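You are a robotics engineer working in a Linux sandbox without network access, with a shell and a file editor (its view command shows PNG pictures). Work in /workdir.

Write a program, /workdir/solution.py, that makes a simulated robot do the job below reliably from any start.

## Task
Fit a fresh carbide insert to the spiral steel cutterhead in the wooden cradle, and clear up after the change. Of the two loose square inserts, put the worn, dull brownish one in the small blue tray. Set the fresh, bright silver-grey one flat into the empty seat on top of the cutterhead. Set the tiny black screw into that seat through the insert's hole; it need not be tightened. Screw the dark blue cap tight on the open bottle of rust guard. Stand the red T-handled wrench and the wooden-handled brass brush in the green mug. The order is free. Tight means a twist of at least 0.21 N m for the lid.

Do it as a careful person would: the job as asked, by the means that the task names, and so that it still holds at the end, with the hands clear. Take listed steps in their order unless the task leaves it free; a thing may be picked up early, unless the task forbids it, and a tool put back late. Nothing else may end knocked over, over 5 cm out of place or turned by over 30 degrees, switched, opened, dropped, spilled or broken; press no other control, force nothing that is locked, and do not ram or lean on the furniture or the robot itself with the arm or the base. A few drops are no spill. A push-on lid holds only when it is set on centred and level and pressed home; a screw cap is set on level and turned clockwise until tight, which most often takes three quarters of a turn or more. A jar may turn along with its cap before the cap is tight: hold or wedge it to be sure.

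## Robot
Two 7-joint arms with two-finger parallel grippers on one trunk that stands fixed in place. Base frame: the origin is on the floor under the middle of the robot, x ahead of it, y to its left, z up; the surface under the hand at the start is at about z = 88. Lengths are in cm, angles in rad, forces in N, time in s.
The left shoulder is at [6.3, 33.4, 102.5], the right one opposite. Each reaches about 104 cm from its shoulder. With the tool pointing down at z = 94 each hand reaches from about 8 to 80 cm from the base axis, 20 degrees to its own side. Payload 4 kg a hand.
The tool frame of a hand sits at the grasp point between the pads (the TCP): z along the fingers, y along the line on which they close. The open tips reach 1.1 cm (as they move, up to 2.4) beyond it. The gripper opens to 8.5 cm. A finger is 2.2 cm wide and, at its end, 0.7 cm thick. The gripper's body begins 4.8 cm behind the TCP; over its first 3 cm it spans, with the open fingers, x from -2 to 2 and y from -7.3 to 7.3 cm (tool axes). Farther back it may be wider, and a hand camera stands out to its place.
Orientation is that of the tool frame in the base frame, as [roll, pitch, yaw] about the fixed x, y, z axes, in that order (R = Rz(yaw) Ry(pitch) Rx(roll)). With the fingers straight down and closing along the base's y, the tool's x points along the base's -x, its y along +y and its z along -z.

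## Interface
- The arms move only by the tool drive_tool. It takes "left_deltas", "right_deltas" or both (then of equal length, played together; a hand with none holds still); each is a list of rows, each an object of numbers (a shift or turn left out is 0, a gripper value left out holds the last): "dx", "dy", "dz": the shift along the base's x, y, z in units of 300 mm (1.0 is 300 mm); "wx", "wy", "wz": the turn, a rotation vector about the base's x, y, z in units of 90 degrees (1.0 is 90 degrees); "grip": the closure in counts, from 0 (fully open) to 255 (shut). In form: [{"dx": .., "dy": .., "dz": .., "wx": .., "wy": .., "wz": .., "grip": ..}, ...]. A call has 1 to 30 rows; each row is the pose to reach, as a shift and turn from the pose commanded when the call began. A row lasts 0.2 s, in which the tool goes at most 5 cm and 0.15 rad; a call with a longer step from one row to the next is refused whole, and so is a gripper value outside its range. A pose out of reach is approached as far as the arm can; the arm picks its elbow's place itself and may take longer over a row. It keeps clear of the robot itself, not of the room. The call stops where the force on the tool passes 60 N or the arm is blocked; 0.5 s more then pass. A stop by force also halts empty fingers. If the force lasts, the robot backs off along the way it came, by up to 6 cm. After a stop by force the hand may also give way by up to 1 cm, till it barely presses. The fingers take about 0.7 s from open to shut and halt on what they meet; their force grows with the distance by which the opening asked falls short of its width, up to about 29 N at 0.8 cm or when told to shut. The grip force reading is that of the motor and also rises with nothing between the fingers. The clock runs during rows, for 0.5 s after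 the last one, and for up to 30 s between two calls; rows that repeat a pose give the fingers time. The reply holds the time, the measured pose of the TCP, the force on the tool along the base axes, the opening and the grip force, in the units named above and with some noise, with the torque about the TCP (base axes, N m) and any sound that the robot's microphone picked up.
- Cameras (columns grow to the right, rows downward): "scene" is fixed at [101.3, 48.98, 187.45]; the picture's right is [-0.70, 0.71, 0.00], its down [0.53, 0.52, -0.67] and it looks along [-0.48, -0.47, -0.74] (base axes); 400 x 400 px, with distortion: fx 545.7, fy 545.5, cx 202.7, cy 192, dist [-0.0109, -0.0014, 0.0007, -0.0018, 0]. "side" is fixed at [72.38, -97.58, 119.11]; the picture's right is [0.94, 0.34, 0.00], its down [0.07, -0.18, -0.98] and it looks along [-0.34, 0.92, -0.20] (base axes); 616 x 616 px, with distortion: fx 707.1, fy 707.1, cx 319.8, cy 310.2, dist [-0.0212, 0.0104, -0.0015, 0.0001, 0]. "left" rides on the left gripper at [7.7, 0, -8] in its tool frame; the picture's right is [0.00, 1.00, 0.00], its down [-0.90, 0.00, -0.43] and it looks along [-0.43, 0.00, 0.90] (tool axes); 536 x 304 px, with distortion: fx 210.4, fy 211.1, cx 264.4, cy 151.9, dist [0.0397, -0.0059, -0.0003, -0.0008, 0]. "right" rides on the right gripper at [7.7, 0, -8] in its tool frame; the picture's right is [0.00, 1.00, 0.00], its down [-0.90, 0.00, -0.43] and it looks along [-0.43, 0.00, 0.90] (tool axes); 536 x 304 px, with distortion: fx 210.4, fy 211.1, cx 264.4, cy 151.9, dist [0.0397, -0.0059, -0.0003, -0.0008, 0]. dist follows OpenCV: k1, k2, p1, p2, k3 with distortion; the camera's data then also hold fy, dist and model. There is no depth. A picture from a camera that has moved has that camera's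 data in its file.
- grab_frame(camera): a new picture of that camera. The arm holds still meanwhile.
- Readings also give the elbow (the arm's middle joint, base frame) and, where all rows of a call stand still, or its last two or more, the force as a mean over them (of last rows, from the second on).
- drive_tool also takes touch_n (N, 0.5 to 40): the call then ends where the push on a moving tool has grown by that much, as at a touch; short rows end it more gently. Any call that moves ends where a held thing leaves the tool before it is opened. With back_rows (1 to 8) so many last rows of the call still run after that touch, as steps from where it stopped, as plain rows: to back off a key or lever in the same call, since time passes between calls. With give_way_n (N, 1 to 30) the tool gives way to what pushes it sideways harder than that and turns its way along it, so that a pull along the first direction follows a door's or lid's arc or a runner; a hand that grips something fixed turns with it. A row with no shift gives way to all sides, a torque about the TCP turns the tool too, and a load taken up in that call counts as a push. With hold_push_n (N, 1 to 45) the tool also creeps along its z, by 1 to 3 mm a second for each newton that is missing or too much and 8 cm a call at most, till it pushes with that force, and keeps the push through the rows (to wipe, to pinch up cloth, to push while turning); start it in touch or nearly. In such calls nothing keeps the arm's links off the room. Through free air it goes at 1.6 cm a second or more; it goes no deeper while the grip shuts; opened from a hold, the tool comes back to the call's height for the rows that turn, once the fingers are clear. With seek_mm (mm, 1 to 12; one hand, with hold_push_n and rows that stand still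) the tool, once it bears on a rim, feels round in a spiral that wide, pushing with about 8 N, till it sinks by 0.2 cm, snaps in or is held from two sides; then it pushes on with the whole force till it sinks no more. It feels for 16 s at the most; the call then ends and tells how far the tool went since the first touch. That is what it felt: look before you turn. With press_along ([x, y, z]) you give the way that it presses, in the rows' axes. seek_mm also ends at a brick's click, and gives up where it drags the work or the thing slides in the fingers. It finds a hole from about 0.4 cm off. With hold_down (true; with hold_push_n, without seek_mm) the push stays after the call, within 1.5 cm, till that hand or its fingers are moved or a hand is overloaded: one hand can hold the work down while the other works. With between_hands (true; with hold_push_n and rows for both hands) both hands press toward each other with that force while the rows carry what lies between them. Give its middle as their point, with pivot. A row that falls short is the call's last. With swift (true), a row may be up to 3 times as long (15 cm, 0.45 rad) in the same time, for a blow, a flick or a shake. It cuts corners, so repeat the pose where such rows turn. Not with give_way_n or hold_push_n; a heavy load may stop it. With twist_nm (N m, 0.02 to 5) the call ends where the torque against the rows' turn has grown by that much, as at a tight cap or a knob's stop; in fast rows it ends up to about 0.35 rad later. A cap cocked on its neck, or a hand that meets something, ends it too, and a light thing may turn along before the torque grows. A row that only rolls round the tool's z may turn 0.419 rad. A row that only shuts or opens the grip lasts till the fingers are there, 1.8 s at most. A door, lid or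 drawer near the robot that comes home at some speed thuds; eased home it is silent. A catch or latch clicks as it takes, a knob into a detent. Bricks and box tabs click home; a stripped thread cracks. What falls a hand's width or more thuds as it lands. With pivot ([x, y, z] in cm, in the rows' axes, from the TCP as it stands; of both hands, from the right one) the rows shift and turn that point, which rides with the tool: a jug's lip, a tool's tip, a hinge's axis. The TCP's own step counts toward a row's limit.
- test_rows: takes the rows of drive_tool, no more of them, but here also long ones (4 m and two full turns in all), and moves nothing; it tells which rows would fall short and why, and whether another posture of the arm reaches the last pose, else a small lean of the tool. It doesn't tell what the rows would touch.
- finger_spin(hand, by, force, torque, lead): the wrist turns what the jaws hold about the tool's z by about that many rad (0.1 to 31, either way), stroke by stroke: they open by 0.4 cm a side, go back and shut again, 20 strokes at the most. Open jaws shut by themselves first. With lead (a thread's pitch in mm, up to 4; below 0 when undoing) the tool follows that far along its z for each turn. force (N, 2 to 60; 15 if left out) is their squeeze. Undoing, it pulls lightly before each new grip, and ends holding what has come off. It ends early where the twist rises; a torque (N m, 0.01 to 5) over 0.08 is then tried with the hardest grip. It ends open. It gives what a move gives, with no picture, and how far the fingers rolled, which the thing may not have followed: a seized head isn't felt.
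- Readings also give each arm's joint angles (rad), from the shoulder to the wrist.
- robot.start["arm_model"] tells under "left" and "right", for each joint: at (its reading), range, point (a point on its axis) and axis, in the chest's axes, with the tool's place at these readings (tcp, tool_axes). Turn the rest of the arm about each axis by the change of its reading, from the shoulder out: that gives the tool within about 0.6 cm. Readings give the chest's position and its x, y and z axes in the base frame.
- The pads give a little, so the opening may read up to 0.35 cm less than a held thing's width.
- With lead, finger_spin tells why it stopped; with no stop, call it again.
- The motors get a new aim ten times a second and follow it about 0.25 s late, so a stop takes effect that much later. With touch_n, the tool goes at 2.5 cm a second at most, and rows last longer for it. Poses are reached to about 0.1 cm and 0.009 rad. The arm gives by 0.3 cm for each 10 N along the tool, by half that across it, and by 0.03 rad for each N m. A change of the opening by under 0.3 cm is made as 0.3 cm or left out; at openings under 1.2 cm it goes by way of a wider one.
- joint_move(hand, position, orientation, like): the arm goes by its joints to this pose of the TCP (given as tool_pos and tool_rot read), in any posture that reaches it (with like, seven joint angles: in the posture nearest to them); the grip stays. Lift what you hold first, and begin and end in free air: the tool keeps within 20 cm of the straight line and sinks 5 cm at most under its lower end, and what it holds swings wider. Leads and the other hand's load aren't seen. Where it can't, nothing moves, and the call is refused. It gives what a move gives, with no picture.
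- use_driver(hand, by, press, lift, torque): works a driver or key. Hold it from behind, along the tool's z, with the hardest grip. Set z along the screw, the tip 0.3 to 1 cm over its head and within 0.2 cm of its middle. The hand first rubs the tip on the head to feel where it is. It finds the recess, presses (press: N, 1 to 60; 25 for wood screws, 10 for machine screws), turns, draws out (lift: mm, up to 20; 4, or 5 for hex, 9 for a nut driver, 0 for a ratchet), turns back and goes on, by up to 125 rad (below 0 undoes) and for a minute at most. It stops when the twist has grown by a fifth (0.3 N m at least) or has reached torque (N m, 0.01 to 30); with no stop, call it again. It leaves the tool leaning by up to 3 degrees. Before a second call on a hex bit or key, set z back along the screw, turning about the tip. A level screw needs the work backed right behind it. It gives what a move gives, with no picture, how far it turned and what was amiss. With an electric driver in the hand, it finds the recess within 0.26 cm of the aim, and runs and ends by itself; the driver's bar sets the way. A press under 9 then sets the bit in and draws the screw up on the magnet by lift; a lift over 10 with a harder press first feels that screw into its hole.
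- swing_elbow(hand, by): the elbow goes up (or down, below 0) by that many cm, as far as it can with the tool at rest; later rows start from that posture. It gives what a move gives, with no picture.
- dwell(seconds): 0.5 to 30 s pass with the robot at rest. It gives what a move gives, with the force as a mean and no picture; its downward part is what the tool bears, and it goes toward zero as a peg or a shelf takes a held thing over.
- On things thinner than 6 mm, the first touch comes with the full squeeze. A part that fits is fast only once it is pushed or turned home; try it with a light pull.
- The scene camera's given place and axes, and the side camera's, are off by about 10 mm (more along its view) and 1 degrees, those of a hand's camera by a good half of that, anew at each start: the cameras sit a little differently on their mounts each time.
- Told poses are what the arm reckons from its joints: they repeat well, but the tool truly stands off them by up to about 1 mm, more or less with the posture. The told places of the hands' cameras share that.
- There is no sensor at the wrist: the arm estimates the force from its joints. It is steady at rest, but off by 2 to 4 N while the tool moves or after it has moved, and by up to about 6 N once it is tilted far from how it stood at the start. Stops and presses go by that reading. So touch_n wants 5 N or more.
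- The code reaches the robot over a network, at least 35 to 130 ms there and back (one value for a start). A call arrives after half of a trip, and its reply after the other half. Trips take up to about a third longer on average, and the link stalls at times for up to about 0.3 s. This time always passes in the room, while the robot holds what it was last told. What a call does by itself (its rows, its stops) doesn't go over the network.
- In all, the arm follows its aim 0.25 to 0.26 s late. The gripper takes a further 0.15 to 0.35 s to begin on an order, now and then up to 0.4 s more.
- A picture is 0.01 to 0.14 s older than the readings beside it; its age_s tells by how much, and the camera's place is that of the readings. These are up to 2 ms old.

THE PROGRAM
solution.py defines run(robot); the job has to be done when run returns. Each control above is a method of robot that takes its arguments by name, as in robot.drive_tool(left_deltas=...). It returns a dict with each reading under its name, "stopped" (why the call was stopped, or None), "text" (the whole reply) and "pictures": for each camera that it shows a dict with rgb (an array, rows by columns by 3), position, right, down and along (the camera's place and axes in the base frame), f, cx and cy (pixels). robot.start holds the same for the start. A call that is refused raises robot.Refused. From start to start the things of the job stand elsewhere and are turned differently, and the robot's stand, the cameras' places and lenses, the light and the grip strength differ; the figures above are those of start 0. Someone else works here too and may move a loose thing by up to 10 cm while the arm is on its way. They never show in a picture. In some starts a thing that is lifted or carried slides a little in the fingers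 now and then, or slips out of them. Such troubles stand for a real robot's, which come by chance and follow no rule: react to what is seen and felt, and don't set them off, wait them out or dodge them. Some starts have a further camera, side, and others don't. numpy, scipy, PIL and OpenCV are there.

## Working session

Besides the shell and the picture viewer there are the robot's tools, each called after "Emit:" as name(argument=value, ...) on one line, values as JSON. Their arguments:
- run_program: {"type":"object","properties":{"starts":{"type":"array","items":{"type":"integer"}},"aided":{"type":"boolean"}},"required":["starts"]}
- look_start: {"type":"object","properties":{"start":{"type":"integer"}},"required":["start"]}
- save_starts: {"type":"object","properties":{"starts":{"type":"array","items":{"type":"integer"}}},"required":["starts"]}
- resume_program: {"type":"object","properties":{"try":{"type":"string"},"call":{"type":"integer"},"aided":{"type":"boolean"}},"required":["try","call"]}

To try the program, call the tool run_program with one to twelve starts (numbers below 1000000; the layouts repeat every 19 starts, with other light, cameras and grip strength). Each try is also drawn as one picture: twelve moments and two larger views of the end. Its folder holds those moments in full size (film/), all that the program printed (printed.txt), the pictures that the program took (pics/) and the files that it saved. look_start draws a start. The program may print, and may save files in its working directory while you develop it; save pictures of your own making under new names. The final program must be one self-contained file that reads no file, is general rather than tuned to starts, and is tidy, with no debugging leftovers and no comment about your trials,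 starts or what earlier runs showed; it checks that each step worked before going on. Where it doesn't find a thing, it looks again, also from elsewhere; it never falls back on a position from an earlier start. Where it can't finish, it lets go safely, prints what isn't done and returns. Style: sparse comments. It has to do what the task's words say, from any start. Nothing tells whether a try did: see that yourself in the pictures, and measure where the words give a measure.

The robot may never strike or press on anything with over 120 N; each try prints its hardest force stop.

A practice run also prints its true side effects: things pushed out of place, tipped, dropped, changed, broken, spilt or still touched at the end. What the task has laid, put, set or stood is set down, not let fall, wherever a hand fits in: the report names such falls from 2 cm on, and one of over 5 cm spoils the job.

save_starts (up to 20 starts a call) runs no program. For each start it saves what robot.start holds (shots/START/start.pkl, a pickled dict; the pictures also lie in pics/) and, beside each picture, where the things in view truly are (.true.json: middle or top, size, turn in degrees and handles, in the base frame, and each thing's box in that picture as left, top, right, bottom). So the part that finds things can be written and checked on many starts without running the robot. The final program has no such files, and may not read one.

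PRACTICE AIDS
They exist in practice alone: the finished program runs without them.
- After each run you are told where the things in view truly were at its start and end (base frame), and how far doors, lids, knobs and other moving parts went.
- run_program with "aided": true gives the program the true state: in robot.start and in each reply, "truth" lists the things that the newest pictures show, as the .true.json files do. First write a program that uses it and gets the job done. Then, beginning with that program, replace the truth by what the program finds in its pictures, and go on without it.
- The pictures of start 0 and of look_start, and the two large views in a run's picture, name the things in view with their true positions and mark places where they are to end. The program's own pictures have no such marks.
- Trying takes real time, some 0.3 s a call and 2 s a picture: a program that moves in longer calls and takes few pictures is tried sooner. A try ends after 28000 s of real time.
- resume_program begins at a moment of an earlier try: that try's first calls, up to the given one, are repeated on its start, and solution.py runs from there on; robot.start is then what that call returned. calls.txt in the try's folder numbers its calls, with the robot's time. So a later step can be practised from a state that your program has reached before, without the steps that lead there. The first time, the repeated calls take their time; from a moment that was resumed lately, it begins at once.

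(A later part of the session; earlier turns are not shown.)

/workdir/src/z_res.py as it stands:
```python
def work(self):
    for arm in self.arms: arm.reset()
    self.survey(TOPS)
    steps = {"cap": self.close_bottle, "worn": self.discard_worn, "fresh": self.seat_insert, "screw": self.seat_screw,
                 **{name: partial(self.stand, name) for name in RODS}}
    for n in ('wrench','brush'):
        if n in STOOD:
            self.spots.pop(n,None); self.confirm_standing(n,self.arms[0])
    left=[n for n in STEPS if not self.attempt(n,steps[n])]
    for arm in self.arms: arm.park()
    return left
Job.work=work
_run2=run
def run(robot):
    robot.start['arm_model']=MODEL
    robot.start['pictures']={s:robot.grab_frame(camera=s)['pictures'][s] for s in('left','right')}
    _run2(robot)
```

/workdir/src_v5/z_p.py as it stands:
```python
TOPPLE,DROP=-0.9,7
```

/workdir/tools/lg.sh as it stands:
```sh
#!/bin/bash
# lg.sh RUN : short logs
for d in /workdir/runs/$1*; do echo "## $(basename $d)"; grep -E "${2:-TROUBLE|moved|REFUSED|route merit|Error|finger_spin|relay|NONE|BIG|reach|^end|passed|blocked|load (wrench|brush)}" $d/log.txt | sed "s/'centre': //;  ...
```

Emit:
resume_program(try="049_start58", call=210, aided=true)

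```text
start 58: the program ran to its end; ended at 784 s after 161 calls; force stops 0; side effects: none; picture: runs/054_start58/film.png
truly, at the start (base frame, cm): worn carbide insert middle [28.7, -27.8, 88.1], turned 154.0 degrees; insert tray middle [34.5, -3.0, 88.8], turned 115.0 degrees; carbide insert middle [29.6, -10.8, 88.1], turned 68.0 degrees; top insert seat top [52.9, 12.0, 95.2], turned -108.0 degrees; insert screw middle [28.8, 25.2, 88.4], turned -129.0 degrees; rust guard bottle middle [44.6, -24.7, 96.1], turned -12.0 degrees; star wrench middle [80.0, -13.2, 88.9], turned -78.0 degrees; mug top [38.2, 44.1, 88.7], turned 47.0 degrees; brass brush middle [61.1, 11.9, 88.9], turned -87.0 degrees; helical cutterhead middle [52.9, 13.0, 92.3], turned -90.0 degrees; lid middle [30.0, -20.0, 88.8], turned -90.0 degrees; cutterhead cradle middle [52.9, 12.0, 90.3], turned -90.0 degrees; polishing block middle [53.4, -21.0, 89.6], turned -5.0 degrees; mug middle [39.4, 45.4, 92.7], turned 47.0 degrees; walnut panel middle [55.9, -34.0, 88.9], turned -90.0 degrees; waterstone middle [52.4, 41.0, 89.8], turned -90.0 degrees
truly, at the end (base frame, cm): worn carbide insert middle [34.5, -3.0, 88.5], turned 25.0 degrees; insert tray middle [34.4, -3.0, 88.8], turned 115.0 degrees; carbide insert middle [53.0, 12.0, 95.4], turned 164.0 degrees; top insert seat top [52.9, 12.0, 95.2], turned -108.0 degrees; rust guard bottle middle [44.6, -24.6, 96.1], turned -11.0 degrees; star wrench middle [39.0, 44.2, 94.3], turned 17.0 degrees; mug top [38.2, 44.1, 88.7], turned 47.0 degrees; brass brush middle [58.3, 14.7, 89.3], turned -89.0 degrees; beech blank middle [32.4, -58.0, 90.0], turned -85.0 degrees; mug middle [39.4, 45.4, 92.7], turned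 47.0 degrees; wax tin lid middle [45.4, -60.0, 91.6], turned -90.0 degrees; wax tin middle [45.4, -60.0, 89.9], turned -90.0 degrees; lid middle [44.6, -24.6, 103.9], turned -9.0 degrees; pine board middle [41.5, 79.0, 89.4], turned -90.0 degrees; sanding block middle [53.4, -50.0, 89.5], turned -5.0 degrees; wooden mallet middle [44.4, -76.0, 91.0], turned 2.0 degrees
the brush is nowhere to be seen
the brush is nowhere to be seen
not done: brush
```

```bash
cd /workdir; for r in 053_start68 054_start58; do cut -c1-185 runs/$r/log.txt | grep -v "stopped in row .* touch\|sight seat" | sed -n '/locate brush/,$p' | head -50; done
```

```text
  locate brush 12 score 0.90 at [58.9 -0.4 88.9] ypr [ 91.   0. 180.] err [-0.04 -0.06  0.  ] 0 tilt 90 z [88.0, 89.8] cpu 5.59
  standing wrench 0.67 foot [-0.54 -3.05 -8.6 ] lean 29.42
== step brush #36 t 481.8
  sight brush v14 score 0.83 at [58.8 -0.3 88.9] ypr [ 91.   0. 180.] err [-0.03 -0.02  0.  ] 0 tilt 90 z [88.0, 89.8]
  sight brush v15 score 0.86 at [58.9 -0.3 88.9] ypr [ 91.   0. 180.] err [-0.01 -0.02  0.  ] 0 tilt 90 z [88.0, 89.8]
  plan brush right 0.88 True [58.2 11.1 90.9] yaw 91 lean 13 cpu 1.24
  feel False right #42 t 507.6 [58.16 11.13 91.03] F [0.4 1.  0.9] open 2.33 0.1
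  took right #45 t 511.8 [57.82 11.17 94.02] F [-0.7  0.1 -1.9] open 1.21 41.7
  raised elbow right 5.63 -> 0.16 [ 0.68  0.72 -0.15  1.47  0.99 -0.58 -0.33]
  route merit left -1.17 [ 29.7  57.3 122. ] yaw 46 lean 0 -> [ 25.3  29.7 117.6] yaw -150 lean 23
  sight mug v16 score 0.86 at [32.2 33.6] yaw -108 err [-0.01 -0.13] 1
  load brush v18 share 0.71 [-11.57  -0.02   2.01] pitch 0.45 err [-0.07 -0.18  0.11] tilt 90 open 1.21 41.8
  feel False right #54 t 531.4 [ 33.37  31.05 102.46] F [ 0.4  0.1 -1.5] open 1.21 41.8
  feel True right #56 t 537.4 [ 33.44  30.99 100.24] F [1.2 0.9 0. ] open 1.21 42.5
  standing brush 1.0 foot [ 0.14  0.79 -8.6 ] lean 5.47
   result brush {'centre': [33.7, 33.0, 98.7], 'yaw': 179.0, 'tilt': 90, 'foot_top_z': [88.7, 108.7]}
end # 63 t 555.6 cpu 21.62 views 21
  locate brush 12 NONE true {'centre': [58.3, 14.7, 89.3], 'yaw': -89.0, 'tilt': 180, 'foot_top_z': [88.0, 90.6]} cpu 7.09
  standing wrench 0.66 foot [ 0.35  1.97 -8.6 ] lean 20.23
== step brush #36 t 519.2
  locate brush 12 NONE true {'centre': [58.3, 14.7, 89.3], 'yaw': -89.0, 'tilt': 180, 'foot_top_z': [88.0, 90.6]} cpu 7.31
  locate brush 12 NONE true {'centre': [58.3, 14.7, 89.3], 'yaw': -89.0, 'tilt': 180, 'foot_top_z': [88.0, 90.6]} cpu 7.24
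  TROUBLE in find the brush is nowhere to be seen
  TROUBLE in approach the brush is nowhere to be seen
  TROUBLE in take the brush is nowhere to be seen
  locate brush 12 NONE true {'centre': [58.3, 14.7, 89.3], 'yaw': -89.0, 'tilt': 180, 'foot_top_z': [88.0, 90.6]} cpu 6.82
  locate brush 12 NONE true {'centre': [58.3, 14.7, 89.3], 'yaw': -89.0, 'tilt': 180, 'foot_top_z': [88.0, 90.6]} cpu 6.97
  TROUBLE in find the brush is nowhere to be seen
end # 159 t 783.6 cpu 53.44 views 62
```

```bash
cd /workdir; sed -i "s/^    left=\[n for n in STEPS/    self.last.update(LAST)\n    left=[n for n in STEPS/" src/z_res.py; echo "STEPS=['brush'];STOOD=['wrench'];LAST={'brush':np.array([61.,12,95])}" > src/z_p.py; tools/build.sh src/x_dev.py src/z_model.py src/z_p.py src/z_res.py
```

```text
1922 solution.py
```

Emit:
resume_program(try="049_start58", call=210, aided=true)

```text
start 58: the program ran to its end; ended at 657 s after 87 calls; force stops 0; side effects: none; picture: runs/055_start58/film.png
truly, at the start (base frame, cm): worn carbide insert middle [28.7, -27.8, 88.1], turned 154.0 degrees; insert tray middle [34.5, -3.0, 88.8], turned 115.0 degrees; carbide insert middle [29.6, -10.8, 88.1], turned 68.0 degrees; top insert seat top [52.9, 12.0, 95.2], turned -108.0 degrees; insert screw middle [28.8, 25.2, 88.4], turned -129.0 degrees; rust guard bottle middle [44.6, -24.7, 96.1], turned -12.0 degrees; star wrench middle [80.0, -13.2, 88.9], turned -78.0 degrees; mug top [38.2, 44.1, 88.7], turned 47.0 degrees; brass brush middle [61.1, 11.9, 88.9], turned -87.0 degrees; helical cutterhead middle [52.9, 13.0, 92.3], turned -90.0 degrees; lid middle [30.0, -20.0, 88.8], turned -90.0 degrees; cutterhead cradle middle [52.9, 12.0, 90.3], turned -90.0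 degrees; polishing block middle [53.4, -21.0, 89.6], turned -5.0 degrees; mug middle [39.4, 45.4, 92.7], turned 47.0 degrees; walnut panel middle [55.9, -34.0, 88.9], turned -90.0 degrees; waterstone middle [52.4, 41.0, 89.8], turned -90.0 degrees
truly, at the end (base frame, cm): worn carbide insert middle [34.5, -3.0, 88.5], turned 25.0 degrees; insert tray middle [34.4, -3.0, 88.8], turned 115.0 degrees; top insert seat top [52.9, 12.0, 95.2], turned -108.0 degrees; rust guard bottle middle [44.6, -24.6, 96.1], turned -11.0 degrees; star wrench middle [39.0, 44.2, 94.3], turned 17.0 degrees; mug top [38.2, 44.1, 88.7], turned 47.0 degrees; brass brush middle [36.9, 43.9, 98.7], turned -58.0 degrees; beech blank middle [32.4, -58.0, 90.0], turned -85.0 degrees; mug middle [39.4, 45.4, 92.7], turned 47.0 degrees; wax tin lid middle [45.4, -60.0, 91.6], turned -90.0 degrees; wax tin middle [45.4, -60.0, 89.9], turned -90.0 degrees; lid middle [44.6, -24.6, 103.9], turned -9.0 degrees; pine board middle [41.5, 79.0, 89.4], turned -90.0 degrees; sanding block middle [53.4, -50.0, 89.5], turned -5.0 degrees; wooden mallet middle [44.4, -76.0, 91.0], turned 2.0 degrees; beeswax puck middle [56.4, -62.0, 89.1], turned -90.0 degrees
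all done
```

```bash
cd /workdir; for r in 055_start58; do cut -c1-185 runs/$r/log.txt | grep -v "stopped in row .* touch\|sight seat" | sed -n '/locate brush/,$p' | head -50; done
```

```text
  locate brush 12 NONE true {'centre': [58.3, 14.7, 89.3], 'yaw': -89.0, 'tilt': 180, 'foot_top_z': [88.0, 90.6]} cpu 7.03
  standing wrench 0.67 foot [-0.54  3.05 -8.6 ] lean 33.81
== step brush #36 t 517.6
  raised elbow right 3.9 -> 0.25 [-0.06  0.88 -0.15  1.43 -1.18  1.2   2.22]
  reset right [-0.18  0.21  0.04  1.   -0.01  1.94  0.01]
  locate brush 3 score 0.64 at [58.6  4.8 88.3] ypr [91. -1. 84.] err [-0.01  0.09 -0.18] 0 tilt 180 z [88.0, 90.6] cpu 9.66
  sight brush v17 score 0.74 at [58.5  4.7 88.3] ypr [92. -1. 84.] err [-0.24  0.   -0.18] 1 tilt 180 z [88.0, 90.6]
  sight brush v18 score 0.46 at [58.6  4.7 88.3] ypr [93. -1. 84.] err [-0.31  0.02 -0.18] 2 tilt 180 z [88.0, 90.6]
  plan brush left -1.17 False [58.9  9.4 91.6] yaw -83 lean 30 cpu 10.55
  feel False left #52 t 584.6 [58.9   9.38 91.64] F [-1.2  1.9 -1.1] open 2.33 0.1
  took left #55 t 588.8 [59.16 10.02 94.  ] F [ 2.2  0.5 -2.3] open 1.44 21.9
  relay [63.   -9.   88.55] 90.0 cpu 3.34
  feel False left #58 t 599.5 [62.96 -4.32 92.01] F [-0.4 -0.3  1.1] open 1.41 21.4
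  sight brush v19 score 0.91 at [63.  -9.  88.6] ypr [90.  0. 90.] err [ 0.02 -0.05  0.  ] 0 tilt 180 z [88.0, 90.6]
  sight brush v20 score 0.88 at [63.  -9.  88.6] ypr [90.  0. 90.] err [0.04 0.04 0.  ] 0 tilt 180 z [88.0, 90.6]
  plan brush left 0.86 True [63.6  4.5 91. ] yaw -86 lean 39 cpu 2.23
  feel False left #66 t 611.7 [63.64  4.4  91.18] F [-1.6  0.8 -1.6] open 3.0 0.0
  took left #69 t 615.9 [63.84  5.42 93.8 ] F [-4.5  0.7 -2. ] open 1.85 21.7
  sight mug v21 score 0.80 at [38.2 44.3] yaw 48 err [0.06 0.28] 1
  load brush v23 share 0.73 [ 8.78 -0.11 10.24] pitch -38.45 err [-0.1  -0.07 -0.21] tilt 89 open 1.85 22.1
  feel False left #77 t 636.6 [ 35.41  45.37 104.09] F [-3.3 -1.1 -0.5] open 1.85 21.3
  feel True left #79 t 641.6 [ 35.39  45.29 102.14] F [-2.8 -1.7  1. ] open 1.85 22.4
  standing brush 0.99 foot [-0.4  -0.69 -8.6 ] lean 2.86
   result brush {'centre': [36.9, 43.9, 98.7], 'yaw': -58.0, 'tilt': 90, 'foot_top_z': [88.7, 108.7]}
end # 85 t 656.7 cpu 40.86 views 26
```

```bash
cd /workdir; tools/build.sh src/x_dev.py
```

```text
1902 solution.py
```

Emit:
run_program(starts=[70,71,72,73,74,75,76,77,78,79,80,81], aided=true)

```text
start 70: the program ran to its end; ended at 618 s after 288 calls; force stops 0; side effects: none; picture: runs/056_start70/film.png
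truly, at the start (base frame, cm): worn carbide insert middle [31.6, -6.3, 88.1], turned 89.0 degrees; insert tray middle [71.2, -30.9, 88.8], turned -45.0 degrees; carbide insert middle [29.1, -11.7, 88.1], turned 82.0 degrees; top insert seat top [52.9, 7.0, 95.2], turned -108.0 degrees; insert screw middle [41.4, 11.0, 88.4], turned -79.0 degrees; rust guard bottle middle [27.0, -35.4, 96.1], turned -160.0 degrees; star wrench middle [83.0, -13.6, 88.9], turned 180.0 degrees; mug top [33.3, 28.5, 88.7], turned 17.0 degrees; brass brush middle [61.1, 6.9, 88.9], turned -87.0 degrees; lid middle [30.0, -25.0, 88.8], turned -90.0 degrees; helical cutterhead middle [52.9, 8.0, 92.3], turned -90.0 degrees; polishing block middle [53.4, -26.0, 89.6], turned -5.0 degrees; cutterhead cradle middle [52.9, 7.0, 90.3], turned -90.0 degrees; mug middle [35.0, 29.0, 92.7], turned 17.0 degrees; walnut panel middle [55.9, -39.0, 88.9], turned -90.0 degrees; bench dog middle [68.4, 12.0, 89.1], turned -10.0 degrees
truly, at the end (base frame, cm): worn carbide insert middle [71.3, -30.7, 88.5], turned 45.0 degrees; insert tray middle [71.2, -30.9, 88.8], turned -45.0 degrees; carbide insert middle [52.8, 7.0, 95.4], turned 72.0 degrees; top insert seat top [52.8, 7.0, 95.2], turned -108.0 degrees; insert screw middle [52.8, 7.0, 95.5], turned 162.0 degrees; rust guard bottle middle [27.1, -35.4, 96.1], turned -160.0 degrees; star wrench middle [34.1, 28.2, 94.3], turned -16.0 degrees; mug top [33.3, 28.5, 88.7], turned 17.0 degrees; brass brush middle [32.0, 28.9, 98.7], turned 16.0 degrees; lid middle [27.1, -35.4, 103.8], turned 0.0 degrees; beech blank middle [32.4, -63.0, 90.0], turned -85.0 degrees; wax tin lid middle [45.4, -65.0, 91.6], turned -90.0 degrees; wax tin middle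 [45.4, -65.0, 89.9], turned -90.0 degrees; sanding block middle [53.4, -55.0, 89.5], turned -5.0 degrees; mug middle [35.0, 29.0, 92.7], turned 17.0 degrees; low-angle block plane middle [58.4, 63.6, 90.6], turned -86.0 degrees
the left arm finds no way there
all done

start 71: the program ran to its end; ended at 485 s after 217 calls; force stops 0; side effects: none; picture: runs/056_start71/film.png
truly, at the start (base frame, cm): worn carbide insert middle [33.8, -7.9, 88.1], turned 175.0 degrees; insert tray middle [50.5, -13.9, 88.8], turned -169.0 degrees; carbide insert middle [35.0, -37.5, 88.1], turned 43.0 degrees; top insert seat top [52.9, 7.0, 95.2], turned -108.0 degrees; insert screw middle [31.8, -8.9, 88.4], turned -147.0 degrees; rust guard bottle middle [36.3, -48.8, 96.1], turned -80.0 degrees; star wrench middle [70.7, -23.6, 88.9], turned 22.0 degrees; mug top [36.8, 25.6, 88.7], turned -172.0 degrees; brass brush middle [61.1, 6.9, 88.9], turned -87.0 degrees; lid middle [30.0, -25.0, 88.8], turned -90.0 degrees; helical cutterhead middle [52.9, 8.0, 92.3], turned -90.0 degrees; polishing block middle [53.4, -26.0, 89.6], turned -5.0 degrees; mug middle [35.0, 25.3, 92.7], turned -172.0 degrees; cutterhead cradle middle [52.9, 7.0, 90.3], turned -90.0 degrees; walnut panel middle [55.9, -39.0, 88.9], turned -90.0 degrees; sanding block middle [53.4, -55.0, 89.5], turned -5.0 degrees
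truly, at the end (base frame, cm): worn carbide insert middle [50.5, -14.0, 88.5], turned -169.0 degrees; insert tray middle [50.5, -13.9, 88.8], turned -169.0 degrees; carbide insert middle [53.0, 7.0, 95.4], turned 72.0 degrees; top insert seat top [53.0, 7.0, 95.2], turned -108.0 degrees; insert screw middle [53.0, 7.0, 95.5], turned -116.0 degrees; rust guard bottle middle [36.4, -48.8, 96.1], turned -80.0 degrees; star wrench middle [36.3, 26.2, 94.3], turned 136.0 degrees; mug top [36.8, 25.6, 88.7], turned -172.0 degrees; brass brush middle [34.3, 24.0, 98.4], turned 10.0 degrees; lid middle [36.4, -48.8, 103.8], turned -45.0 degrees; beech blank middle [32.4, -63.0, 90.0], turned -85.0 degrees; wax tin lid middle [45.4, -65.0, 91.6], turned -90.0 degrees; wax tin middle [45.4, -65.0, 89.9], turned -90.0 degrees; sanding block middle [53.4, -55.0, 89.5], turned -5.0 degrees; beeswax puck middle [56.4, -67.0, 89.1], turned -90.0 degrees; mug middle [35.0, 25.3, 92.7], turned -172.0 degrees
all done

start 72: the program ran to its end; ended at 557 s after 267 calls; force stops 0; side effects: none; picture: runs/056_start72/film.png
truly, at the start (base frame, cm): worn carbide insert middle [44.0, 1.8, 88.1], turned 38.0 degrees; insert tray middle [31.3, -8.2, 88.8], turned 159.0 degrees; carbide insert middle [41.7, 3.5, 88.1], turned 45.0 degrees; top insert seat top [52.9, 12.0, 95.2], turned -108.0 degrees; insert screw middle [40.4, -10.0, 88.4], turned 128.0 degrees; rust guard bottle middle [39.4, -42.6, 96.1], turned -51.0 degrees; star wrench middle [69.3, -19.4, 88.9], turned 65.0 degrees; mug top [38.8, 43.9, 88.7], turned 127.0 degrees; brass brush middle [61.1, 11.9, 88.9], turned -87.0 degrees; lid middle [30.0, -20.0, 88.8], turned -90.0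 degrees; helical cutterhead middle [52.9, 13.0, 92.3], turned -90.0 degrees; polishing block middle [53.4, -21.0, 89.6], turned -5.0 degrees; cutterhead cradle middle [52.9, 12.0, 90.3], turned -90.0 degrees; walnut panel middle [55.9, -34.0, 88.9], turned -90.0 degrees; sanding block middle [53.4, -50.0, 89.5], turned -5.0 degrees; bench dog middle [68.4, 16.9, 89.1], turned -10.0 degrees
truly, at the end (base frame, cm): worn carbide insert middle [31.3, -8.2, 88.5], turned 24.0 degrees; insert tray middle [31.3, -8.2, 88.8], turned 159.0 degrees; carbide insert middle [53.0, 12.0, 95.4], turned -108.0 degrees; top insert seat top [52.9, 12.0, 95.2], turned -108.0 degrees; rust guard bottle middle [39.4, -42.6, 96.1], turned -52.0 degrees; star wrench middle [39.6, 44.4, 94.3], turned 29.0 degrees; mug top [38.8, 43.9, 88.7], turned 127.0 degrees; brass brush middle [36.6, 42.9, 98.6], turned 45.0 degrees; lid middle [39.4, -42.6, 103.9], turned -116.0 degrees; beech blank middle [32.4, -58.0, 90.0], turned -85.0 degrees; mug middle [37.7, 45.3, 92.7], turned 127.0 degrees; wax tin lid middle [45.4, -60.0, 91.6], turned -90.0 degrees; wax tin middle [45.4, -60.0, 89.9], turned -90.0 degrees; pine board middle [41.5, 79.0, 89.4], turned -90.0 degrees; sanding block middle [53.4, -50.0, 89.5], turned -5.0 degrees; wooden mallet middle [44.4, -76.0, 91.0], turned 2.0 degrees
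the cap slipped out
all done

start 73: the program ran to its end; ended at 509 s after 226 calls; force stops 0; side effects: none; picture: runs/056_start73/film.png
truly, at the start (base frame, cm): worn carbide insert middle [26.6, -7.3, 88.1], turned -178.0 degrees; insert tray middle [43.6, -12.1, 88.8], turned 94.0 degrees; carbide insert middle [35.0, -19.6, 88.1], turned 84.0 degrees; top insert seat top [52.9, 7.0, 95.2], turned -108.0 degrees; insert screw middle [44.0, -1.4, 88.4], turned -109.0 degrees; rust guard bottle middle [25.0, -40.1, 96.1], turned 8.0 degrees; star wrench middle [64.2, -18.6, 88.9], turned -163.0 degrees; mug top [32.5, 25.1, 88.7], turned 33.0 degrees; brass brush middle [61.1, 6.9, 88.9], turned -87.0 degrees; helical cutterhead middle [52.9, 8.0, 92.3], turned -90.0 degrees; lid middle [30.0, -25.0, 88.8], turned -90.0 degrees; mug middle [34.0, 26.1, 92.7], turned 33.0 degrees; cutterhead cradle middle [52.9, 7.0, 90.3], turned -90.0 degrees; polishing block middle [53.4, -26.0, 89.6], turned -5.0 degrees; bench dog middle [68.4, 12.0, 89.1], turned -10.0 degrees; walnut panel middle [55.9, -39.0, 88.9], turned -90.0 degrees
truly, at the end (base frame, cm): worn carbide insert middle [43.6, -12.1, 88.5], turned -132.0 degrees; insert tray middle [43.6, -12.1, 88.8], turned 94.0 degrees; carbide insert middle [52.9, 7.0, 95.4], turned -17.0 degrees; top insert seat top [52.9, 7.0, 95.2], turned -108.0 degrees; insert screw middle [52.9, 7.0, 95.5], turned 121.0 degrees; rust guard bottle middle [24.8, -40.2, 96.1], turned 9.0 degrees; star wrench middle [33.0, 24.8, 94.3], turned -33.0 degrees; mug top [32.5, 25.1, 88.7], turned 33.0 degrees; brass brush middle [31.8, 26.3, 98.7], turned 5.0 degrees; lid middle [24.8, -40.2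, 103.9], turned 3.0 degrees; beech blank middle [32.4, -63.0, 90.0], turned -85.0 degrees; wax tin lid middle [45.4, -65.0, 91.6], turned -90.0 degrees; wax tin middle [45.4, -65.0, 89.9], turned -90.0 degrees; sanding block middle [53.4, -55.0, 89.5], turned -5.0 degrees; beeswax puck middle [56.4, -67.0, 89.1], turned -90.0 degrees; mug middle [34.0, 26.1, 92.7], turned 33.0 degrees
all done

start 74: the program ran to its end; ended at 545 s after 261 calls; force stops 0; side effects: none; picture: runs/056_start74/film.png
truly, at the start (base frame, cm): worn carbide insert middle [39.5, 3.2, 88.1], turned 137.0 degrees; insert tray middle [48.6, -11.0, 88.8], turned 66.0 degrees; carbide insert middle [52.3, -31.6, 88.1], turned -131.0 degrees; top insert seat top [57.9, 12.0, 95.2], turned -108.0 degrees; insert screw middle [29.6, 13.8, 88.4], turned -162.0 degrees; rust guard bottle middle [39.6, -33.2, 96.1], turned -13.0 degrees; star wrench middle [78.6, -17.7, 88.9], turned 146.0 degrees; mug top [32.1, 26.1, 88.7], turned 99.0 degrees; brass brush middle [66.1, 11.9, 88.9], turned -87.0 degrees; mug middle [31.8, 27.9, 92.7], turned 99.0 degrees; helical cutterhead middle [57.9, 13.0, 92.3], turned -90.0 degrees; lid middle [35.0, -20.0, 88.8], turned -90.0 degrees; cutterhead cradle middle [57.9, 12.0, 90.3], turned -90.0 degrees; polishing block middle [58.4, -21.0, 89.6], turned -5.0 degrees; waterstone middle [57.4, 41.0, 89.8], turned -90.0 degrees
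truly, at the end (base frame, cm): worn carbide insert middle [48.6, -11.0, 88.5], turned 66.0 degrees; insert tray middle [48.6, -11.0, 88.8], turned 66.0 degrees; carbide insert middle [58.0, 12.0, 95.4], turned 162.0 degrees; top insert seat top [57.9, 12.0, 95.2], turned -108.0 degrees; insert screw middle [57.9, 12.0, 95.5], turned 88.0 degrees; rust guard bottle middle [39.5, -33.2, 96.1], turned -13.0 degrees; star wrench middle [32.6, 25.9, 94.3], turned -32.0 degrees; mug top [32.1, 26.1, 88.7], turned 99.0 degrees; brass brush middle [30.8, 27.4, 98.7], turned 6.0 degrees; lid middle [39.5, -33.2, 103.8], turned 91.0 degrees; beech blank middle [37.4, -58.0, 90.0], turned -85.0 degrees; wax tin lid middle [50.4, -60.0, 91.6], turned -90.0 degrees; wax tin middle [50.4, -60.0, 89.9], turned -90.0 degrees; pine board middle [46.5, 79.0, 89.4], turned -90.0 degrees; mug middle [31.8, 27.9, 92.7], turned 99.0 degrees; sanding block middle [58.4, -50.0, 89.5], turned -5.0 degrees
all done

start 75: the program ran to its end; ended at 520 s after 226 calls; force stops 0; side effects: none; picture: runs/056_start75/film.png
truly, at the start (base frame, cm): worn carbide insert middle [47.2, -24.6, 88.1], turned -91.0 degrees; insert tray middle [39.7, -7.9, 88.8], turned 86.0 degrees; carbide insert middle [27.6, -11.9, 88.1], turned 82.0 degrees; top insert seat top [52.9, 12.0, 95.2], turned -108.0 degrees; insert screw middle [25.4, 20.3, 88.4], turned 74.0 degrees; rust guard bottle middle [48.5, -8.8, 96.1], turned 70.0 degrees; star wrench middle [66.5, -15.2, 88.9], turned 85.0 degrees; mug top [33.7, 16.1, 88.7], turned -3.0 degrees; brass brush middle [61.1, 11.9, 88.9], turned -87.0 degrees; polishing block middle [53.4, -21.0, 89.6], turned -5.0 degrees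; mug middle [35.5, 16.0, 92.7], turned -3.0 degrees; lid middle [30.0, -20.0, 88.8], turned -90.0 degrees; helical cutterhead middle [52.9, 13.0, 92.3], turned -90.0 degrees; walnut panel middle [55.9, -34.0, 88.9], turned -90.0 degrees; cutterhead cradle middle [52.9, 12.0, 90.3], turned -90.0 degrees; bench dog middle [69.2, 0.9, 89.1], turned 5.0 degrees
truly, at the end (base frame, cm): worn carbide insert middle [39.7, -7.8, 88.5], turned 41.0 degrees; insert tray middle [39.7, -7.9, 88.8], turned 86.0 degrees; carbide insert middle [52.9, 12.0, 95.4], turned 162.0 degrees; top insert seat top [52.9, 12.0, 95.2], turned -108.0 degrees; insert screw middle [52.9, 12.0, 95.5], turned -37.0 degrees; rust guard bottle middle [48.5, -8.8, 96.1], turned 69.0 degrees; star wrench middle [34.4, 15.8, 94.3], turned -31.0 degrees; mug top [33.7, 16.1, 88.7], turned -3.0 degrees; brass brush middle [32.5, 17.3, 98.7], turned -4.0 degrees; beech blank middle [32.4, -58.0, 90.0], turned -85.0 degrees; wax tin lid middle [45.4, -60.0, 91.6], turned -90.0 degrees; wax tin middle [45.4, -60.0, 89.9], turned -90.0 degrees; sanding block middle [53.4, -50.0, 89.5], turned -5.0 degrees; pine board middle [41.5, 79.0, 89.4], turned -90.0 degrees; wooden mallet middle [44.4, -76.0, 91.0], turned 2.0 degrees; waterstone middle [52.4, 41.0, 89.8], turned -90.0 degrees
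all done

start 76: the program ran to its end; ended at 558 s after 256 calls; force stops 0; side effects: none; picture: runs/056_start76/film.png
truly, at the start (base frame, cm): worn carbide insert middle [44.7, -28.6, 88.1], turned 27.0 degrees; insert tray middle [50.5, -13.4, 88.8], turned -170.0 degrees; carbide insert middle [44.2, -38.1, 88.1], turned 96.0 degrees; top insert seat top [52.9, 7.0, 95.2], turned -108.0 degrees; rust guard bottle middle [35.7, -49.0, 96.1], turned 50.0 degrees; star wrench middle [65.6, -16.4, 88.9], turned -129.0 degrees; mug top [33.8, 3.9, 88.7], turned 60.0 degrees; brass brush middle [61.1, 6.9, 88.9], turned -87.0 degrees; mug middle [34.7, 5.5, 92.7], turned 60.0 degrees; helical cutterhead middle [52.9, 8.0, 92.3], turned -90.0 degrees; lid middle [30.0, -25.0, 88.8], turned -90.0 degrees; cutterhead cradle middle [52.9, 7.0, 90.3], turned -90.0 degrees; polishing block middle [53.4, -26.0, 89.6], turned -5.0 degrees
truly, at the end (base frame, cm): worn carbide insert middle [50.4, -13.4, 88.5], turned 146.0 degrees; insert tray middle [50.5, -13.4, 88.8], turned -170.0 degrees; carbide insert middle [52.9, 7.0, 95.4], turned -18.0 degrees; top insert seat top [52.9, 7.0, 95.2], turned -108.0 degrees; insert screw middle [52.9, 7.0, 95.5], turned -180.0 degrees; rust guard bottle middle [35.7, -49.0, 96.1], turned 48.0 degrees; star wrench middle [33.9, 4.6, 94.3], turned 89.0 degrees; mug top [33.8, 3.9, 88.7], turned 60.0 degrees; brass brush middle [33.7, 2.6, 98.7], turned -32.0 degrees; lid middle [35.7, -49.0, 103.8], turned 88.0 degrees; beech blank middle [32.4, -63.0, 90.0], turned -85.0 degrees; wax tin lid middle [45.4, -65.0, 91.6], turned -90.0 degrees; wax tin middle [45.4, -65.0, 89.9], turned -90.0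 degrees; pine board middle [41.5, 74.0, 89.4], turned -90.0 degrees; sanding block middle [53.4, -55.0, 89.5], turned -5.0 degrees; low-angle block plane middle [58.4, 63.5, 90.6], turned -86.0 degrees
the fresh slipped out
all done

start 77: the program ran to its end; ended at 458 s after 205 calls; force stops 0; side effects: none; picture: runs/056_start77/film.png
truly, at the start (base frame, cm): worn carbide insert middle [28.7, -27.8, 88.1], turned 154.0 degrees; insert tray middle [34.5, -3.0, 88.8], turned 115.0 degrees; carbide insert middle [29.6, -10.8, 88.1], turned 68.0 degrees; top insert seat top [52.9, 12.0, 95.2], turned -108.0 degrees; insert screw middle [28.8, 25.2, 88.4], turned -129.0 degrees; rust guard bottle middle [44.6, -24.7, 96.1], turned -12.0 degrees; star wrench middle [80.0, -13.2, 88.9], turned -78.0 degrees; mug top [38.2, 44.1, 88.7], turned 47.0 degrees; brass brush middle [61.1, 11.9, 88.9], turned -87.0 degrees; helical cutterhead middle [52.9, 13.0, 92.3], turned -90.0 degrees; lid middle [30.0, -20.0, 88.8], turned -90.0 degrees; cutterhead cradle middle [52.9, 12.0, 90.3], turned -90.0 degrees; polishing block middle [53.4, -21.0, 89.6], turned -5.0 degrees; mug middle [39.4, 45.4, 92.7], turned 47.0 degrees; waterstone middle [52.4, 41.0, 89.8], turned -90.0 degrees; bench dog middle [68.4, 16.9, 89.1], turned -10.0 degrees
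truly, at the end (base frame, cm): worn carbide insert middle [34.6, -3.0, 88.5], turned 25.0 degrees; insert tray middle [34.5, -3.0, 88.8], turned 115.0 degrees; carbide insert middle [53.0, 12.0, 95.4], turned 162.0 degrees; top insert seat top [52.9, 12.0, 95.2], turned -108.0 degrees; insert screw middle [52.9, 12.0, 95.5], turned 100.0 degrees; rust guard bottle middle [44.7, -24.7, 96.1], turned -12.0 degrees; star wrench middle [38.9, 44.4, 94.5], turned 17.0 degrees; mug top [38.2, 44.1, 88.7], turned 47.0 degrees; brass brush middle [36.8, 44.3, 98.7], turned 45.0 degrees; beech blank middle [32.4, -58.0, 90.0], turned -85.0 degrees; mug middle [39.4, 45.4, 92.7], turned 47.0 degrees; wax tin lid middle [45.4, -60.0, 91.6], turned -90.0 degrees; wax tin middle [45.4, -60.0, 89.9], turned -90.0 degrees; lid middle [44.7, -24.7, 103.8], turned 134.0 degrees; sanding block middle [53.4, -50.0, 89.5], turned -5.0 degrees; wooden mallet middle [44.4, -76.0, 91.0], turned 2.0 degrees
all done

start 78: the program ran to its end; ended at 502 s after 249 calls; force stops 0; side effects: none; picture: runs/056_start78/film.png
truly, at the start (base frame, cm): worn carbide insert middle [31.0, 19.6, 88.1], turned 140.0 degrees; insert tray middle [52.1, -3.2, 88.8], turned 179.0 degrees; carbide insert middle [39.9, -11.5, 88.1], turned 64.0 degrees; top insert seat top [52.9, 22.0, 95.2], turned -108.0 degrees; insert screw middle [50.4, 2.4, 88.4], turned 20.0 degrees; rust guard bottle middle [26.3, -17.6, 96.1], turned -30.0 degrees; star wrench middle [78.1, -0.1, 88.9], turned 164.0 degrees; mug top [32.8, 12.2, 88.7], turned -179.0 degrees; brass brush middle [61.1, 21.9, 88.9], turned -87.0 degrees; helical cutterhead middle [52.9, 23.0, 92.3], turned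 -90.0 degrees; mug middle [31.0, 12.2, 92.7], turned -179.0 degrees; lid middle [30.0, -10.0, 88.8], turned -90.0 degrees; cutterhead cradle middle [52.9, 22.0, 90.3], turned -90.0 degrees; polishing block middle [53.4, -11.0, 89.6], turned -5.0 degrees; walnut panel middle [55.9, -24.0, 88.9], turned -90.0 degrees; bench dog middle [68.4, 26.9, 89.1], turned -10.0 degrees
truly, at the end (base frame, cm): worn carbide insert middle [52.0, -3.3, 88.5], turned -136.0 degrees; insert tray middle [52.1, -3.2, 88.8], turned 179.0 degrees; carbide insert middle [52.9, 22.0, 95.4], turned 72.0 degrees; top insert seat top [52.9, 22.0, 95.2], turned -108.0 degrees; insert screw middle [52.9, 22.0, 95.5], turned 21.0 degrees; rust guard bottle middle [26.3, -17.7, 96.1], turned -30.0 degrees; star wrench middle [32.9, 10.4, 94.3], turned -31.0 degrees; mug top [32.5, 11.3, 88.7], turned 176.0 degrees; brass brush middle [30.5, 12.4, 98.6], turned -6.0 degrees; beech blank middle [32.4, -48.0, 90.0], turned -85.0 degrees; wax tin lid middle [45.4, -50.0, 91.6], turned -90.0 degrees; wax tin middle [45.4, -50.0, 89.9], turned -90.0 degrees; wooden mallet middle [44.4, -66.0, 91.0], turned 2.0 degrees; waterstone middle [52.4, 51.0, 89.8], turned -90.0 degrees; beeswax puck middle [56.4, -52.0, 89.1], turned -90.0 degrees; lid middle [26.3, -17.7, 103.8], turned 22.0 degrees
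all done

start 79: the program ran to its end; ended at 494 s after 229 calls; force stops 0; side effects: none; picture: runs/056_start79/film.png
truly, at the start (base frame, cm): worn carbide insert middle [37.2, -33.9, 88.1], turned -165.0 degrees; insert tray middle [48.5, -15.0, 88.8], turned -1.0 degrees; carbide insert middle [46.1, -25.9, 88.1], turned 54.0 degrees; top insert seat top [52.9, 7.0, 95.2], turned -108.0 degrees; insert screw middle [44.0, 15.2, 88.4], turned 19.0 degrees; rust guard bottle middle [37.3, -47.3, 96.1], turned -96.0 degrees; star wrench middle [76.0, -16.7, 88.9], turned -111.0 degrees; mug top [34.3, 27.4, 88.7], turned -98.0 degrees; brass brush middle [61.1, 6.9, 88.9], turned -87.0 degrees; helical cutterhead middle [52.9, 8.0, 92.3], turned -90.0 degrees; cutterhead cradle middle [52.9, 7.0, 90.3], turned -90.0 degrees; lid middle [30.0, -25.0, 88.8], turned -90.0 degrees; mug middle [34.1, 25.6, 92.7], turned -98.0 degrees; polishing block middle [53.4, -26.0, 89.6], turned -5.0 degrees; bench dog middle [68.4, 11.9, 89.1], turned -10.0 degrees; bench dog middle [69.2, -4.1, 89.1], turned 5.0 degrees
truly, at the end (base frame, cm): worn carbide insert middle [48.4, -15.0, 88.5], turned 180.0 degrees; insert tray middle [48.5, -15.0, 88.8], turned -1.0 degrees; carbide insert middle [52.9, 7.0, 95.4], turned -19.0 degrees; top insert seat top [52.9, 7.0, 95.2], turned -108.0 degrees; insert screw middle [52.9, 7.0, 95.5], turned 93.0 degrees; rust guard bottle middle [37.2, -47.2, 96.1], turned -99.0 degrees; star wrench middle [34.2, 27.9, 94.8], turned 145.0 degrees; mug top [34.3, 27.4, 88.7], turned -98.0 degrees; brass brush middle [35.2, 25.9, 98.7], turned 41.0 degrees; lid middle [37.2, -47.2, 103.9], turned 33.0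 degrees; beech blank middle [32.4, -63.0, 90.0], turned -85.0 degrees; wax tin lid middle [45.4, -65.0, 91.6], turned -90.0 degrees; wax tin middle [45.4, -65.0, 89.9], turned -90.0 degrees; pine board middle [41.5, 74.0, 89.4], turned -90.0 degrees; sanding block middle [53.4, -55.0, 89.5], turned -5.0 degrees; low-angle block plane middle [58.4, 63.5, 90.6], turned -86.0 degrees
the brush slipped out
all done

start 80: the program ran to its end; ended at 510 s after 237 calls; force stops 0; side effects: none; picture: runs/056_start80/film.png
truly, at the start (base frame, cm): worn carbide insert middle [33.7, 5.4, 88.1], turned 66.0 degrees; insert tray middle [24.9, 3.7, 88.8], turned -116.0 degrees; carbide insert middle [40.5, -26.4, 88.1], turned -25.0 degrees; top insert seat top [47.9, 17.0, 95.2], turned -108.0 degrees; insert screw middle [32.3, 20.2, 88.4], turned 158.0 degrees; rust guard bottle middle [22.4, -30.3, 96.1], turned 144.0 degrees; star wrench middle [70.5, -6.0, 88.9], turned -12.0 degrees; mug top [30.0, 48.2, 88.7], turned 65.0 degrees; brass brush middle [56.1, 16.9, 88.9], turned -87.0 degrees; lid middle [25.0, -15.0, 88.8], turned -90.0 degrees; polishing block middle [48.4, -16.0, 89.6], turned -5.0 degrees; helical cutterhead middle [47.9, 18.0, 92.3], turned -90.0 degrees; walnut panel middle [50.9, -29.0, 88.9], turned -90.0 degrees; cutterhead cradle middle [47.9, 17.0, 90.3], turned -90.0 degrees; sanding block middle [48.4, -45.0, 89.5], turned -5.0 degrees; bench dog middle [63.4, 21.9, 89.1], turned -10.0 degrees
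truly, at the end (base frame, cm): worn carbide insert middle [24.9, 3.7, 88.5], turned 64.0 degrees; insert tray middle [24.9, 3.7, 88.8], turned -116.0 degrees; carbide insert middle [48.0, 17.0, 95.4], turned 162.0 degrees; top insert seat top [47.9, 17.0, 95.2], turned -108.0 degrees; insert screw middle [47.9, 17.0, 95.5], turned 48.0 degrees; rust guard bottle middle [22.3, -30.3, 96.1], turned 144.0 degrees; star wrench middle [30.8, 48.5, 94.3], turned 17.0 degrees; mug top [30.0, 48.2, 88.7], turned 65.0 degrees; brass brush middle [27.8, 47.9, 98.6], turned 53.0 degrees; mug middle [30.8, 49.8, 92.7], turned 65.0 degrees; wax tin lid middle [40.4, -55.0, 91.6], turned -90.0 degrees; beech blank middle [27.4, -53.0, 90.0], turned -85.0 degrees; lid middle [22.3, -30.3, 103.8], turned -8.0 degrees; wax tin middle [40.4, -55.0, 89.9], turned -90.0 degrees; wooden mallet middle [39.4, -71.0, 91.0], turned 2.0 degrees; waterstone middle [47.4, 46.0, 89.8], turned -90.0 degrees
all done

start 81: the program ran to its end; ended at 523 s after 234 calls; force stops 0; side effects: none; picture: runs/056_start81/film.png
truly, at the start (base frame, cm): worn carbide insert middle [41.7, -23.2, 88.1], turned 82.0 degrees; insert tray middle [43.5, -13.9, 88.8], turned -86.0 degrees; carbide insert middle [58.0, -17.4, 88.1], turned 152.0 degrees; top insert seat top [52.9, 2.0, 95.2], turned -108.0 degrees; insert screw middle [34.3, -30.5, 88.4], turned 27.0 degrees; rust guard bottle middle [33.7, -40.1, 96.1], turned 55.0 degrees; star wrench middle [72.7, -23.3, 88.9], turned 159.0 degrees; mug top [28.2, 32.4, 88.7], turned -11.0 degrees; brass brush middle [61.1, 1.9, 88.9], turned -87.0 degrees; helical cutterhead middle [52.9, 3.0, 92.3], turned -90.0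 degrees; cutterhead cradle middle [52.9, 2.0, 90.3], turned -90.0 degrees; lid middle [30.0, -30.0, 88.8], turned -90.0 degrees; polishing block middle [53.4, -31.0, 89.6], turned -5.0 degrees; bench dog middle [68.4, 6.9, 89.1], turned -10.0 degrees; bench dog middle [69.2, -9.1, 89.1], turned 5.0 degrees; walnut panel middle [55.9, -44.0, 88.9], turned -90.0 degrees
truly, at the end (base frame, cm): worn carbide insert middle [43.6, -13.8, 88.5], turned -86.0 degrees; insert tray middle [43.5, -13.9, 88.8], turned -86.0 degrees; carbide insert middle [52.9, 2.0, 95.4], turned 162.0 degrees; top insert seat top [52.9, 2.0, 95.2], turned -108.0 degrees; rust guard bottle middle [33.8, -40.1, 96.1], turned 58.0 degrees; star wrench middle [27.4, 32.5, 94.3], turned 178.0 degrees; mug top [28.2, 32.4, 88.7], turned -11.0 degrees; brass brush middle [29.5, 31.8, 98.7], turned 165.0 degrees; lid middle [33.8, -40.1, 103.9], turned 47.0 degrees; beech blank middle [32.4, -68.0, 90.0], turned -85.0 degrees; wax tin lid middle [45.4, -70.0, 91.6], turned -90.0 degrees; pine board middle [41.5, 69.0, 89.4], turned -90.0 degrees; wax tin middle [45.4, -70.0, 89.9], turned -90.0 degrees; mug middle [30.0, 32.1, 92.7], turned -11.0 degrees; walnut peg middle [33.5, 84.0, 92.2], slid to 0.0 (shut 0.0, open 2.0); sanding block middle [53.4, -60.0, 89.5], turned -5.0 degrees
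truly, parts that move: walnut peg slides from 0 (shut) to 20 (open) mm: 0 at the start, 0 to 0 on the way, 0 at the end
all done
```

```bash
cd /workdir; tools/lg.sh 056 "TROUBLE|moved|REFUSED|Error|relay|NONE|BIG|reach|^end|passed|blocked|leant|raised|held thing.*xx" 140
```

```text
## 056_start70
  raised elbow left 3.9 -> 0.28 [ 0.66  0.63 -0.19  1.85 -1.67  0.82  2.42]
  relay [ 69.   -21.    88.97] 135.0 cpu 1.6
  raised elbow right 6.06 -> 0.5 [-0.26  0.5  -0.39  1.28 -0.57  1.52  1.16]
  raised elbow right 3.01 -> 0.24 [ 0.3   0.71 -0.21  1.32 -1.04  1.4   1.98]
  sight brush v54 score 0.71 at [60.  -3.6 88.9] ypr [  92.    0. -180.] err [-0.03  2.45  0.  ] 0 tilt 90 z [88.0, 89.8] BIG
  sight brush v55 score 0.80 at [60.  -3.6 88.9] ypr [  92.    0. -180.] err [-0.04  2.4   0.  ] 0 tilt 90 z [88.0, 89.8] BIG
   REFUSED joint_move joint_move was refused: it found no way there; nothing moved
   !! moved carbide insert [53.2, 7.0, 95.4] -> [52.8, 7.0, 95.4] yaw 72.0 72.0 tilt 0
   !! moved insert screw [53.1, 7.0, 95.5] -> [52.8, 7.0, 95.5] yaw 162.0 162.0 tilt 0
  sight brush v59 NONE true {[61.3, 4.3, 88.9], yaw: -81.0, tilt: 90, z: [88.0, 89.8]}
  raised elbow left 3.21 -> 0.36 [-0.43  0.87 -0.21  1.38 -0.93  1.44  2.23]
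end # 287 t 617.9 cpu 41.25 views 70
## 056_start71
  raised elbow left 3.83 -> 0.47 [ 0.82  0.79 -0.24  1.51  1.26 -0.47 -0.81]
end # 217 t 484.9 cpu 34.24 views 56
## 056_start72
  raised elbow left 3.82 -> 0.36 [ 0.62  0.88 -0.2   1.31 -1.31  0.86  2.  ]
  relay [ 63.   -18.    88.97] 90.0 cpu 1.77
end # 267 t 556.6 cpu 38.53 views 68
## 056_start73
  raised elbow left 4.11 -> 0.18 [ 0.72  0.82 -0.14  1.42 -1.3   1.03  2.11]
end # 226 t 509.0 cpu 35.07 views 61
## 056_start74
  raised elbow left 3.41 -> 0.32 [ 0.47  0.77 -0.21  1.54 -1.35  0.94  2.17]
  relay [ 42.   -24.    88.25] 319.04 cpu 0.37
  locate screw 1 NONE true {[29.3, 8.3, 88.4], yaw: -164.0, tilt: 0, z: [88.0, 88.8]} cpu 0.23
  sight screw v39 NONE true {[29.3, 8.3, 88.4], yaw: -164.0, tilt: 0, z: [88.0, 88.8]}
  relay [ 69.   -21.    88.97] 90.0 cpu 1.6
  raised elbow right 3.76 -> 0.38 [ 0.24  0.65 -0.24  1.41 -1.02  1.4   2.01]
end # 261 t 545.2 cpu 38.77 views 68
## 056_start75
  relay [ 63.   -18.    88.97] 90.0 cpu 2.06
end # 226 t 519.9 cpu 36.9 views 58
## 056_start76
  raised elbow left 3.05 -> 0.4 [ 0.84  0.78 -0.22  1.52  1.24 -0.46 -0.79]
  locate worn 1 NONE true {[44.7, -28.6, 88.1], yaw: 27.0, tilt: 0, z: [88.0, 88.2]} cpu 0.22
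  sight worn v20 NONE true {[44.7, -28.6, 88.1], yaw: 27.0, tilt: 0, z: [88.0, 88.2]}
  TROUBLE in take the fresh slipped out
   # 164 drive_tool 327.1 [right hand out of reach, approached as far as the arm can: row 6 (row 6: joint 6 at its end (1 is at the shoulder
end # 256 t 557.7 cpu 36.5 views 70
## 056_start77
  raised elbow left 7.67 -> 0.59 [ 0.68  0.51 -0.39  1.5   0.21  1.17 -0.2 ]
  sight wrench v43 score 0.85 at [ 86.4 -12.2  89. ] ypr [-170.    0.    0.] err [ 0.52 -0.09  0.02] -2 tilt 1 z [87.8, 90.0] BIG
end # 205 t 457.9 cpu 33.61 views 56
## 056_start78
  raised elbow left 4.08 -> 0.35 [ 0.31  0.9  -0.19  1.51 -1.04  1.52  2.41]
   !! moved mug [31.0, 12.2, 92.7] -> [30.8, 11.7, 92.8] yaw -179.0 179.0 tilt 0
  locate fresh 1 NONE true {[34.5, -12.2, 88.1], yaw: 46.0, tilt: 0, z: [88.0, 88.2]} cpu 0.21
  sight fresh v25 NONE true {[34.5, -12.2, 88.1], yaw: 46.0, tilt: 0, z: [88.0, 88.2]}
  relay [69.   -9.   88.97] 90.0 cpu 1.6
  raised elbow left 3.41 -> 0.66 [ 0.06  0.96 -0.32  0.89 -0.43  1.18  1.48]
end # 249 t 502.4 cpu 37.44 views 65
## 056_start79
  raised elbow left 3.68 -> 0.45 [ 0.8   0.78 -0.23  1.54  1.27 -0.49 -0.8 ]
  TROUBLE in take the brush slipped out
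   !! moved star wrench [33.6, 28.0, 94.3] -> [34.2, 27.9, 94.8] yaw 136.0 145.0 tilt 47
end # 229 t 493.9 cpu 36.92 views 61
## 056_start80
  raised elbow left 3.04 -> 0.48 [ 0.63  1.08 -0.26  0.85 -0.86  1.61  1.96]
  relay [69.    0.   88.97] 225.0 cpu 1.6
end # 237 t 509.7 cpu 36.02 views 62
## 056_start81
   !! moved insert screw [34.3, -30.5, 88.4] -> [34.9, -24.5, 88.4] yaw 27.0 21.0 tilt 0
   !! moved insert screw [34.9, -24.5, 88.4] -> [35.1, -22.6, 88.4] yaw 21.0 22.0 tilt 0
   !! moved insert screw [35.1, -22.6, 88.4] -> [35.2, -21.2, 88.4] yaw 22.0 22.0 tilt 0
  raised elbow left 4.04 -> 0.48 [ 0.62  0.77 -0.23  1.54 -1.45  0.8   2.18]
  relay [ 69.   -30.    88.97] 90.0 cpu 1.58
end # 234 t 523.0 cpu 37.23 views 63
```

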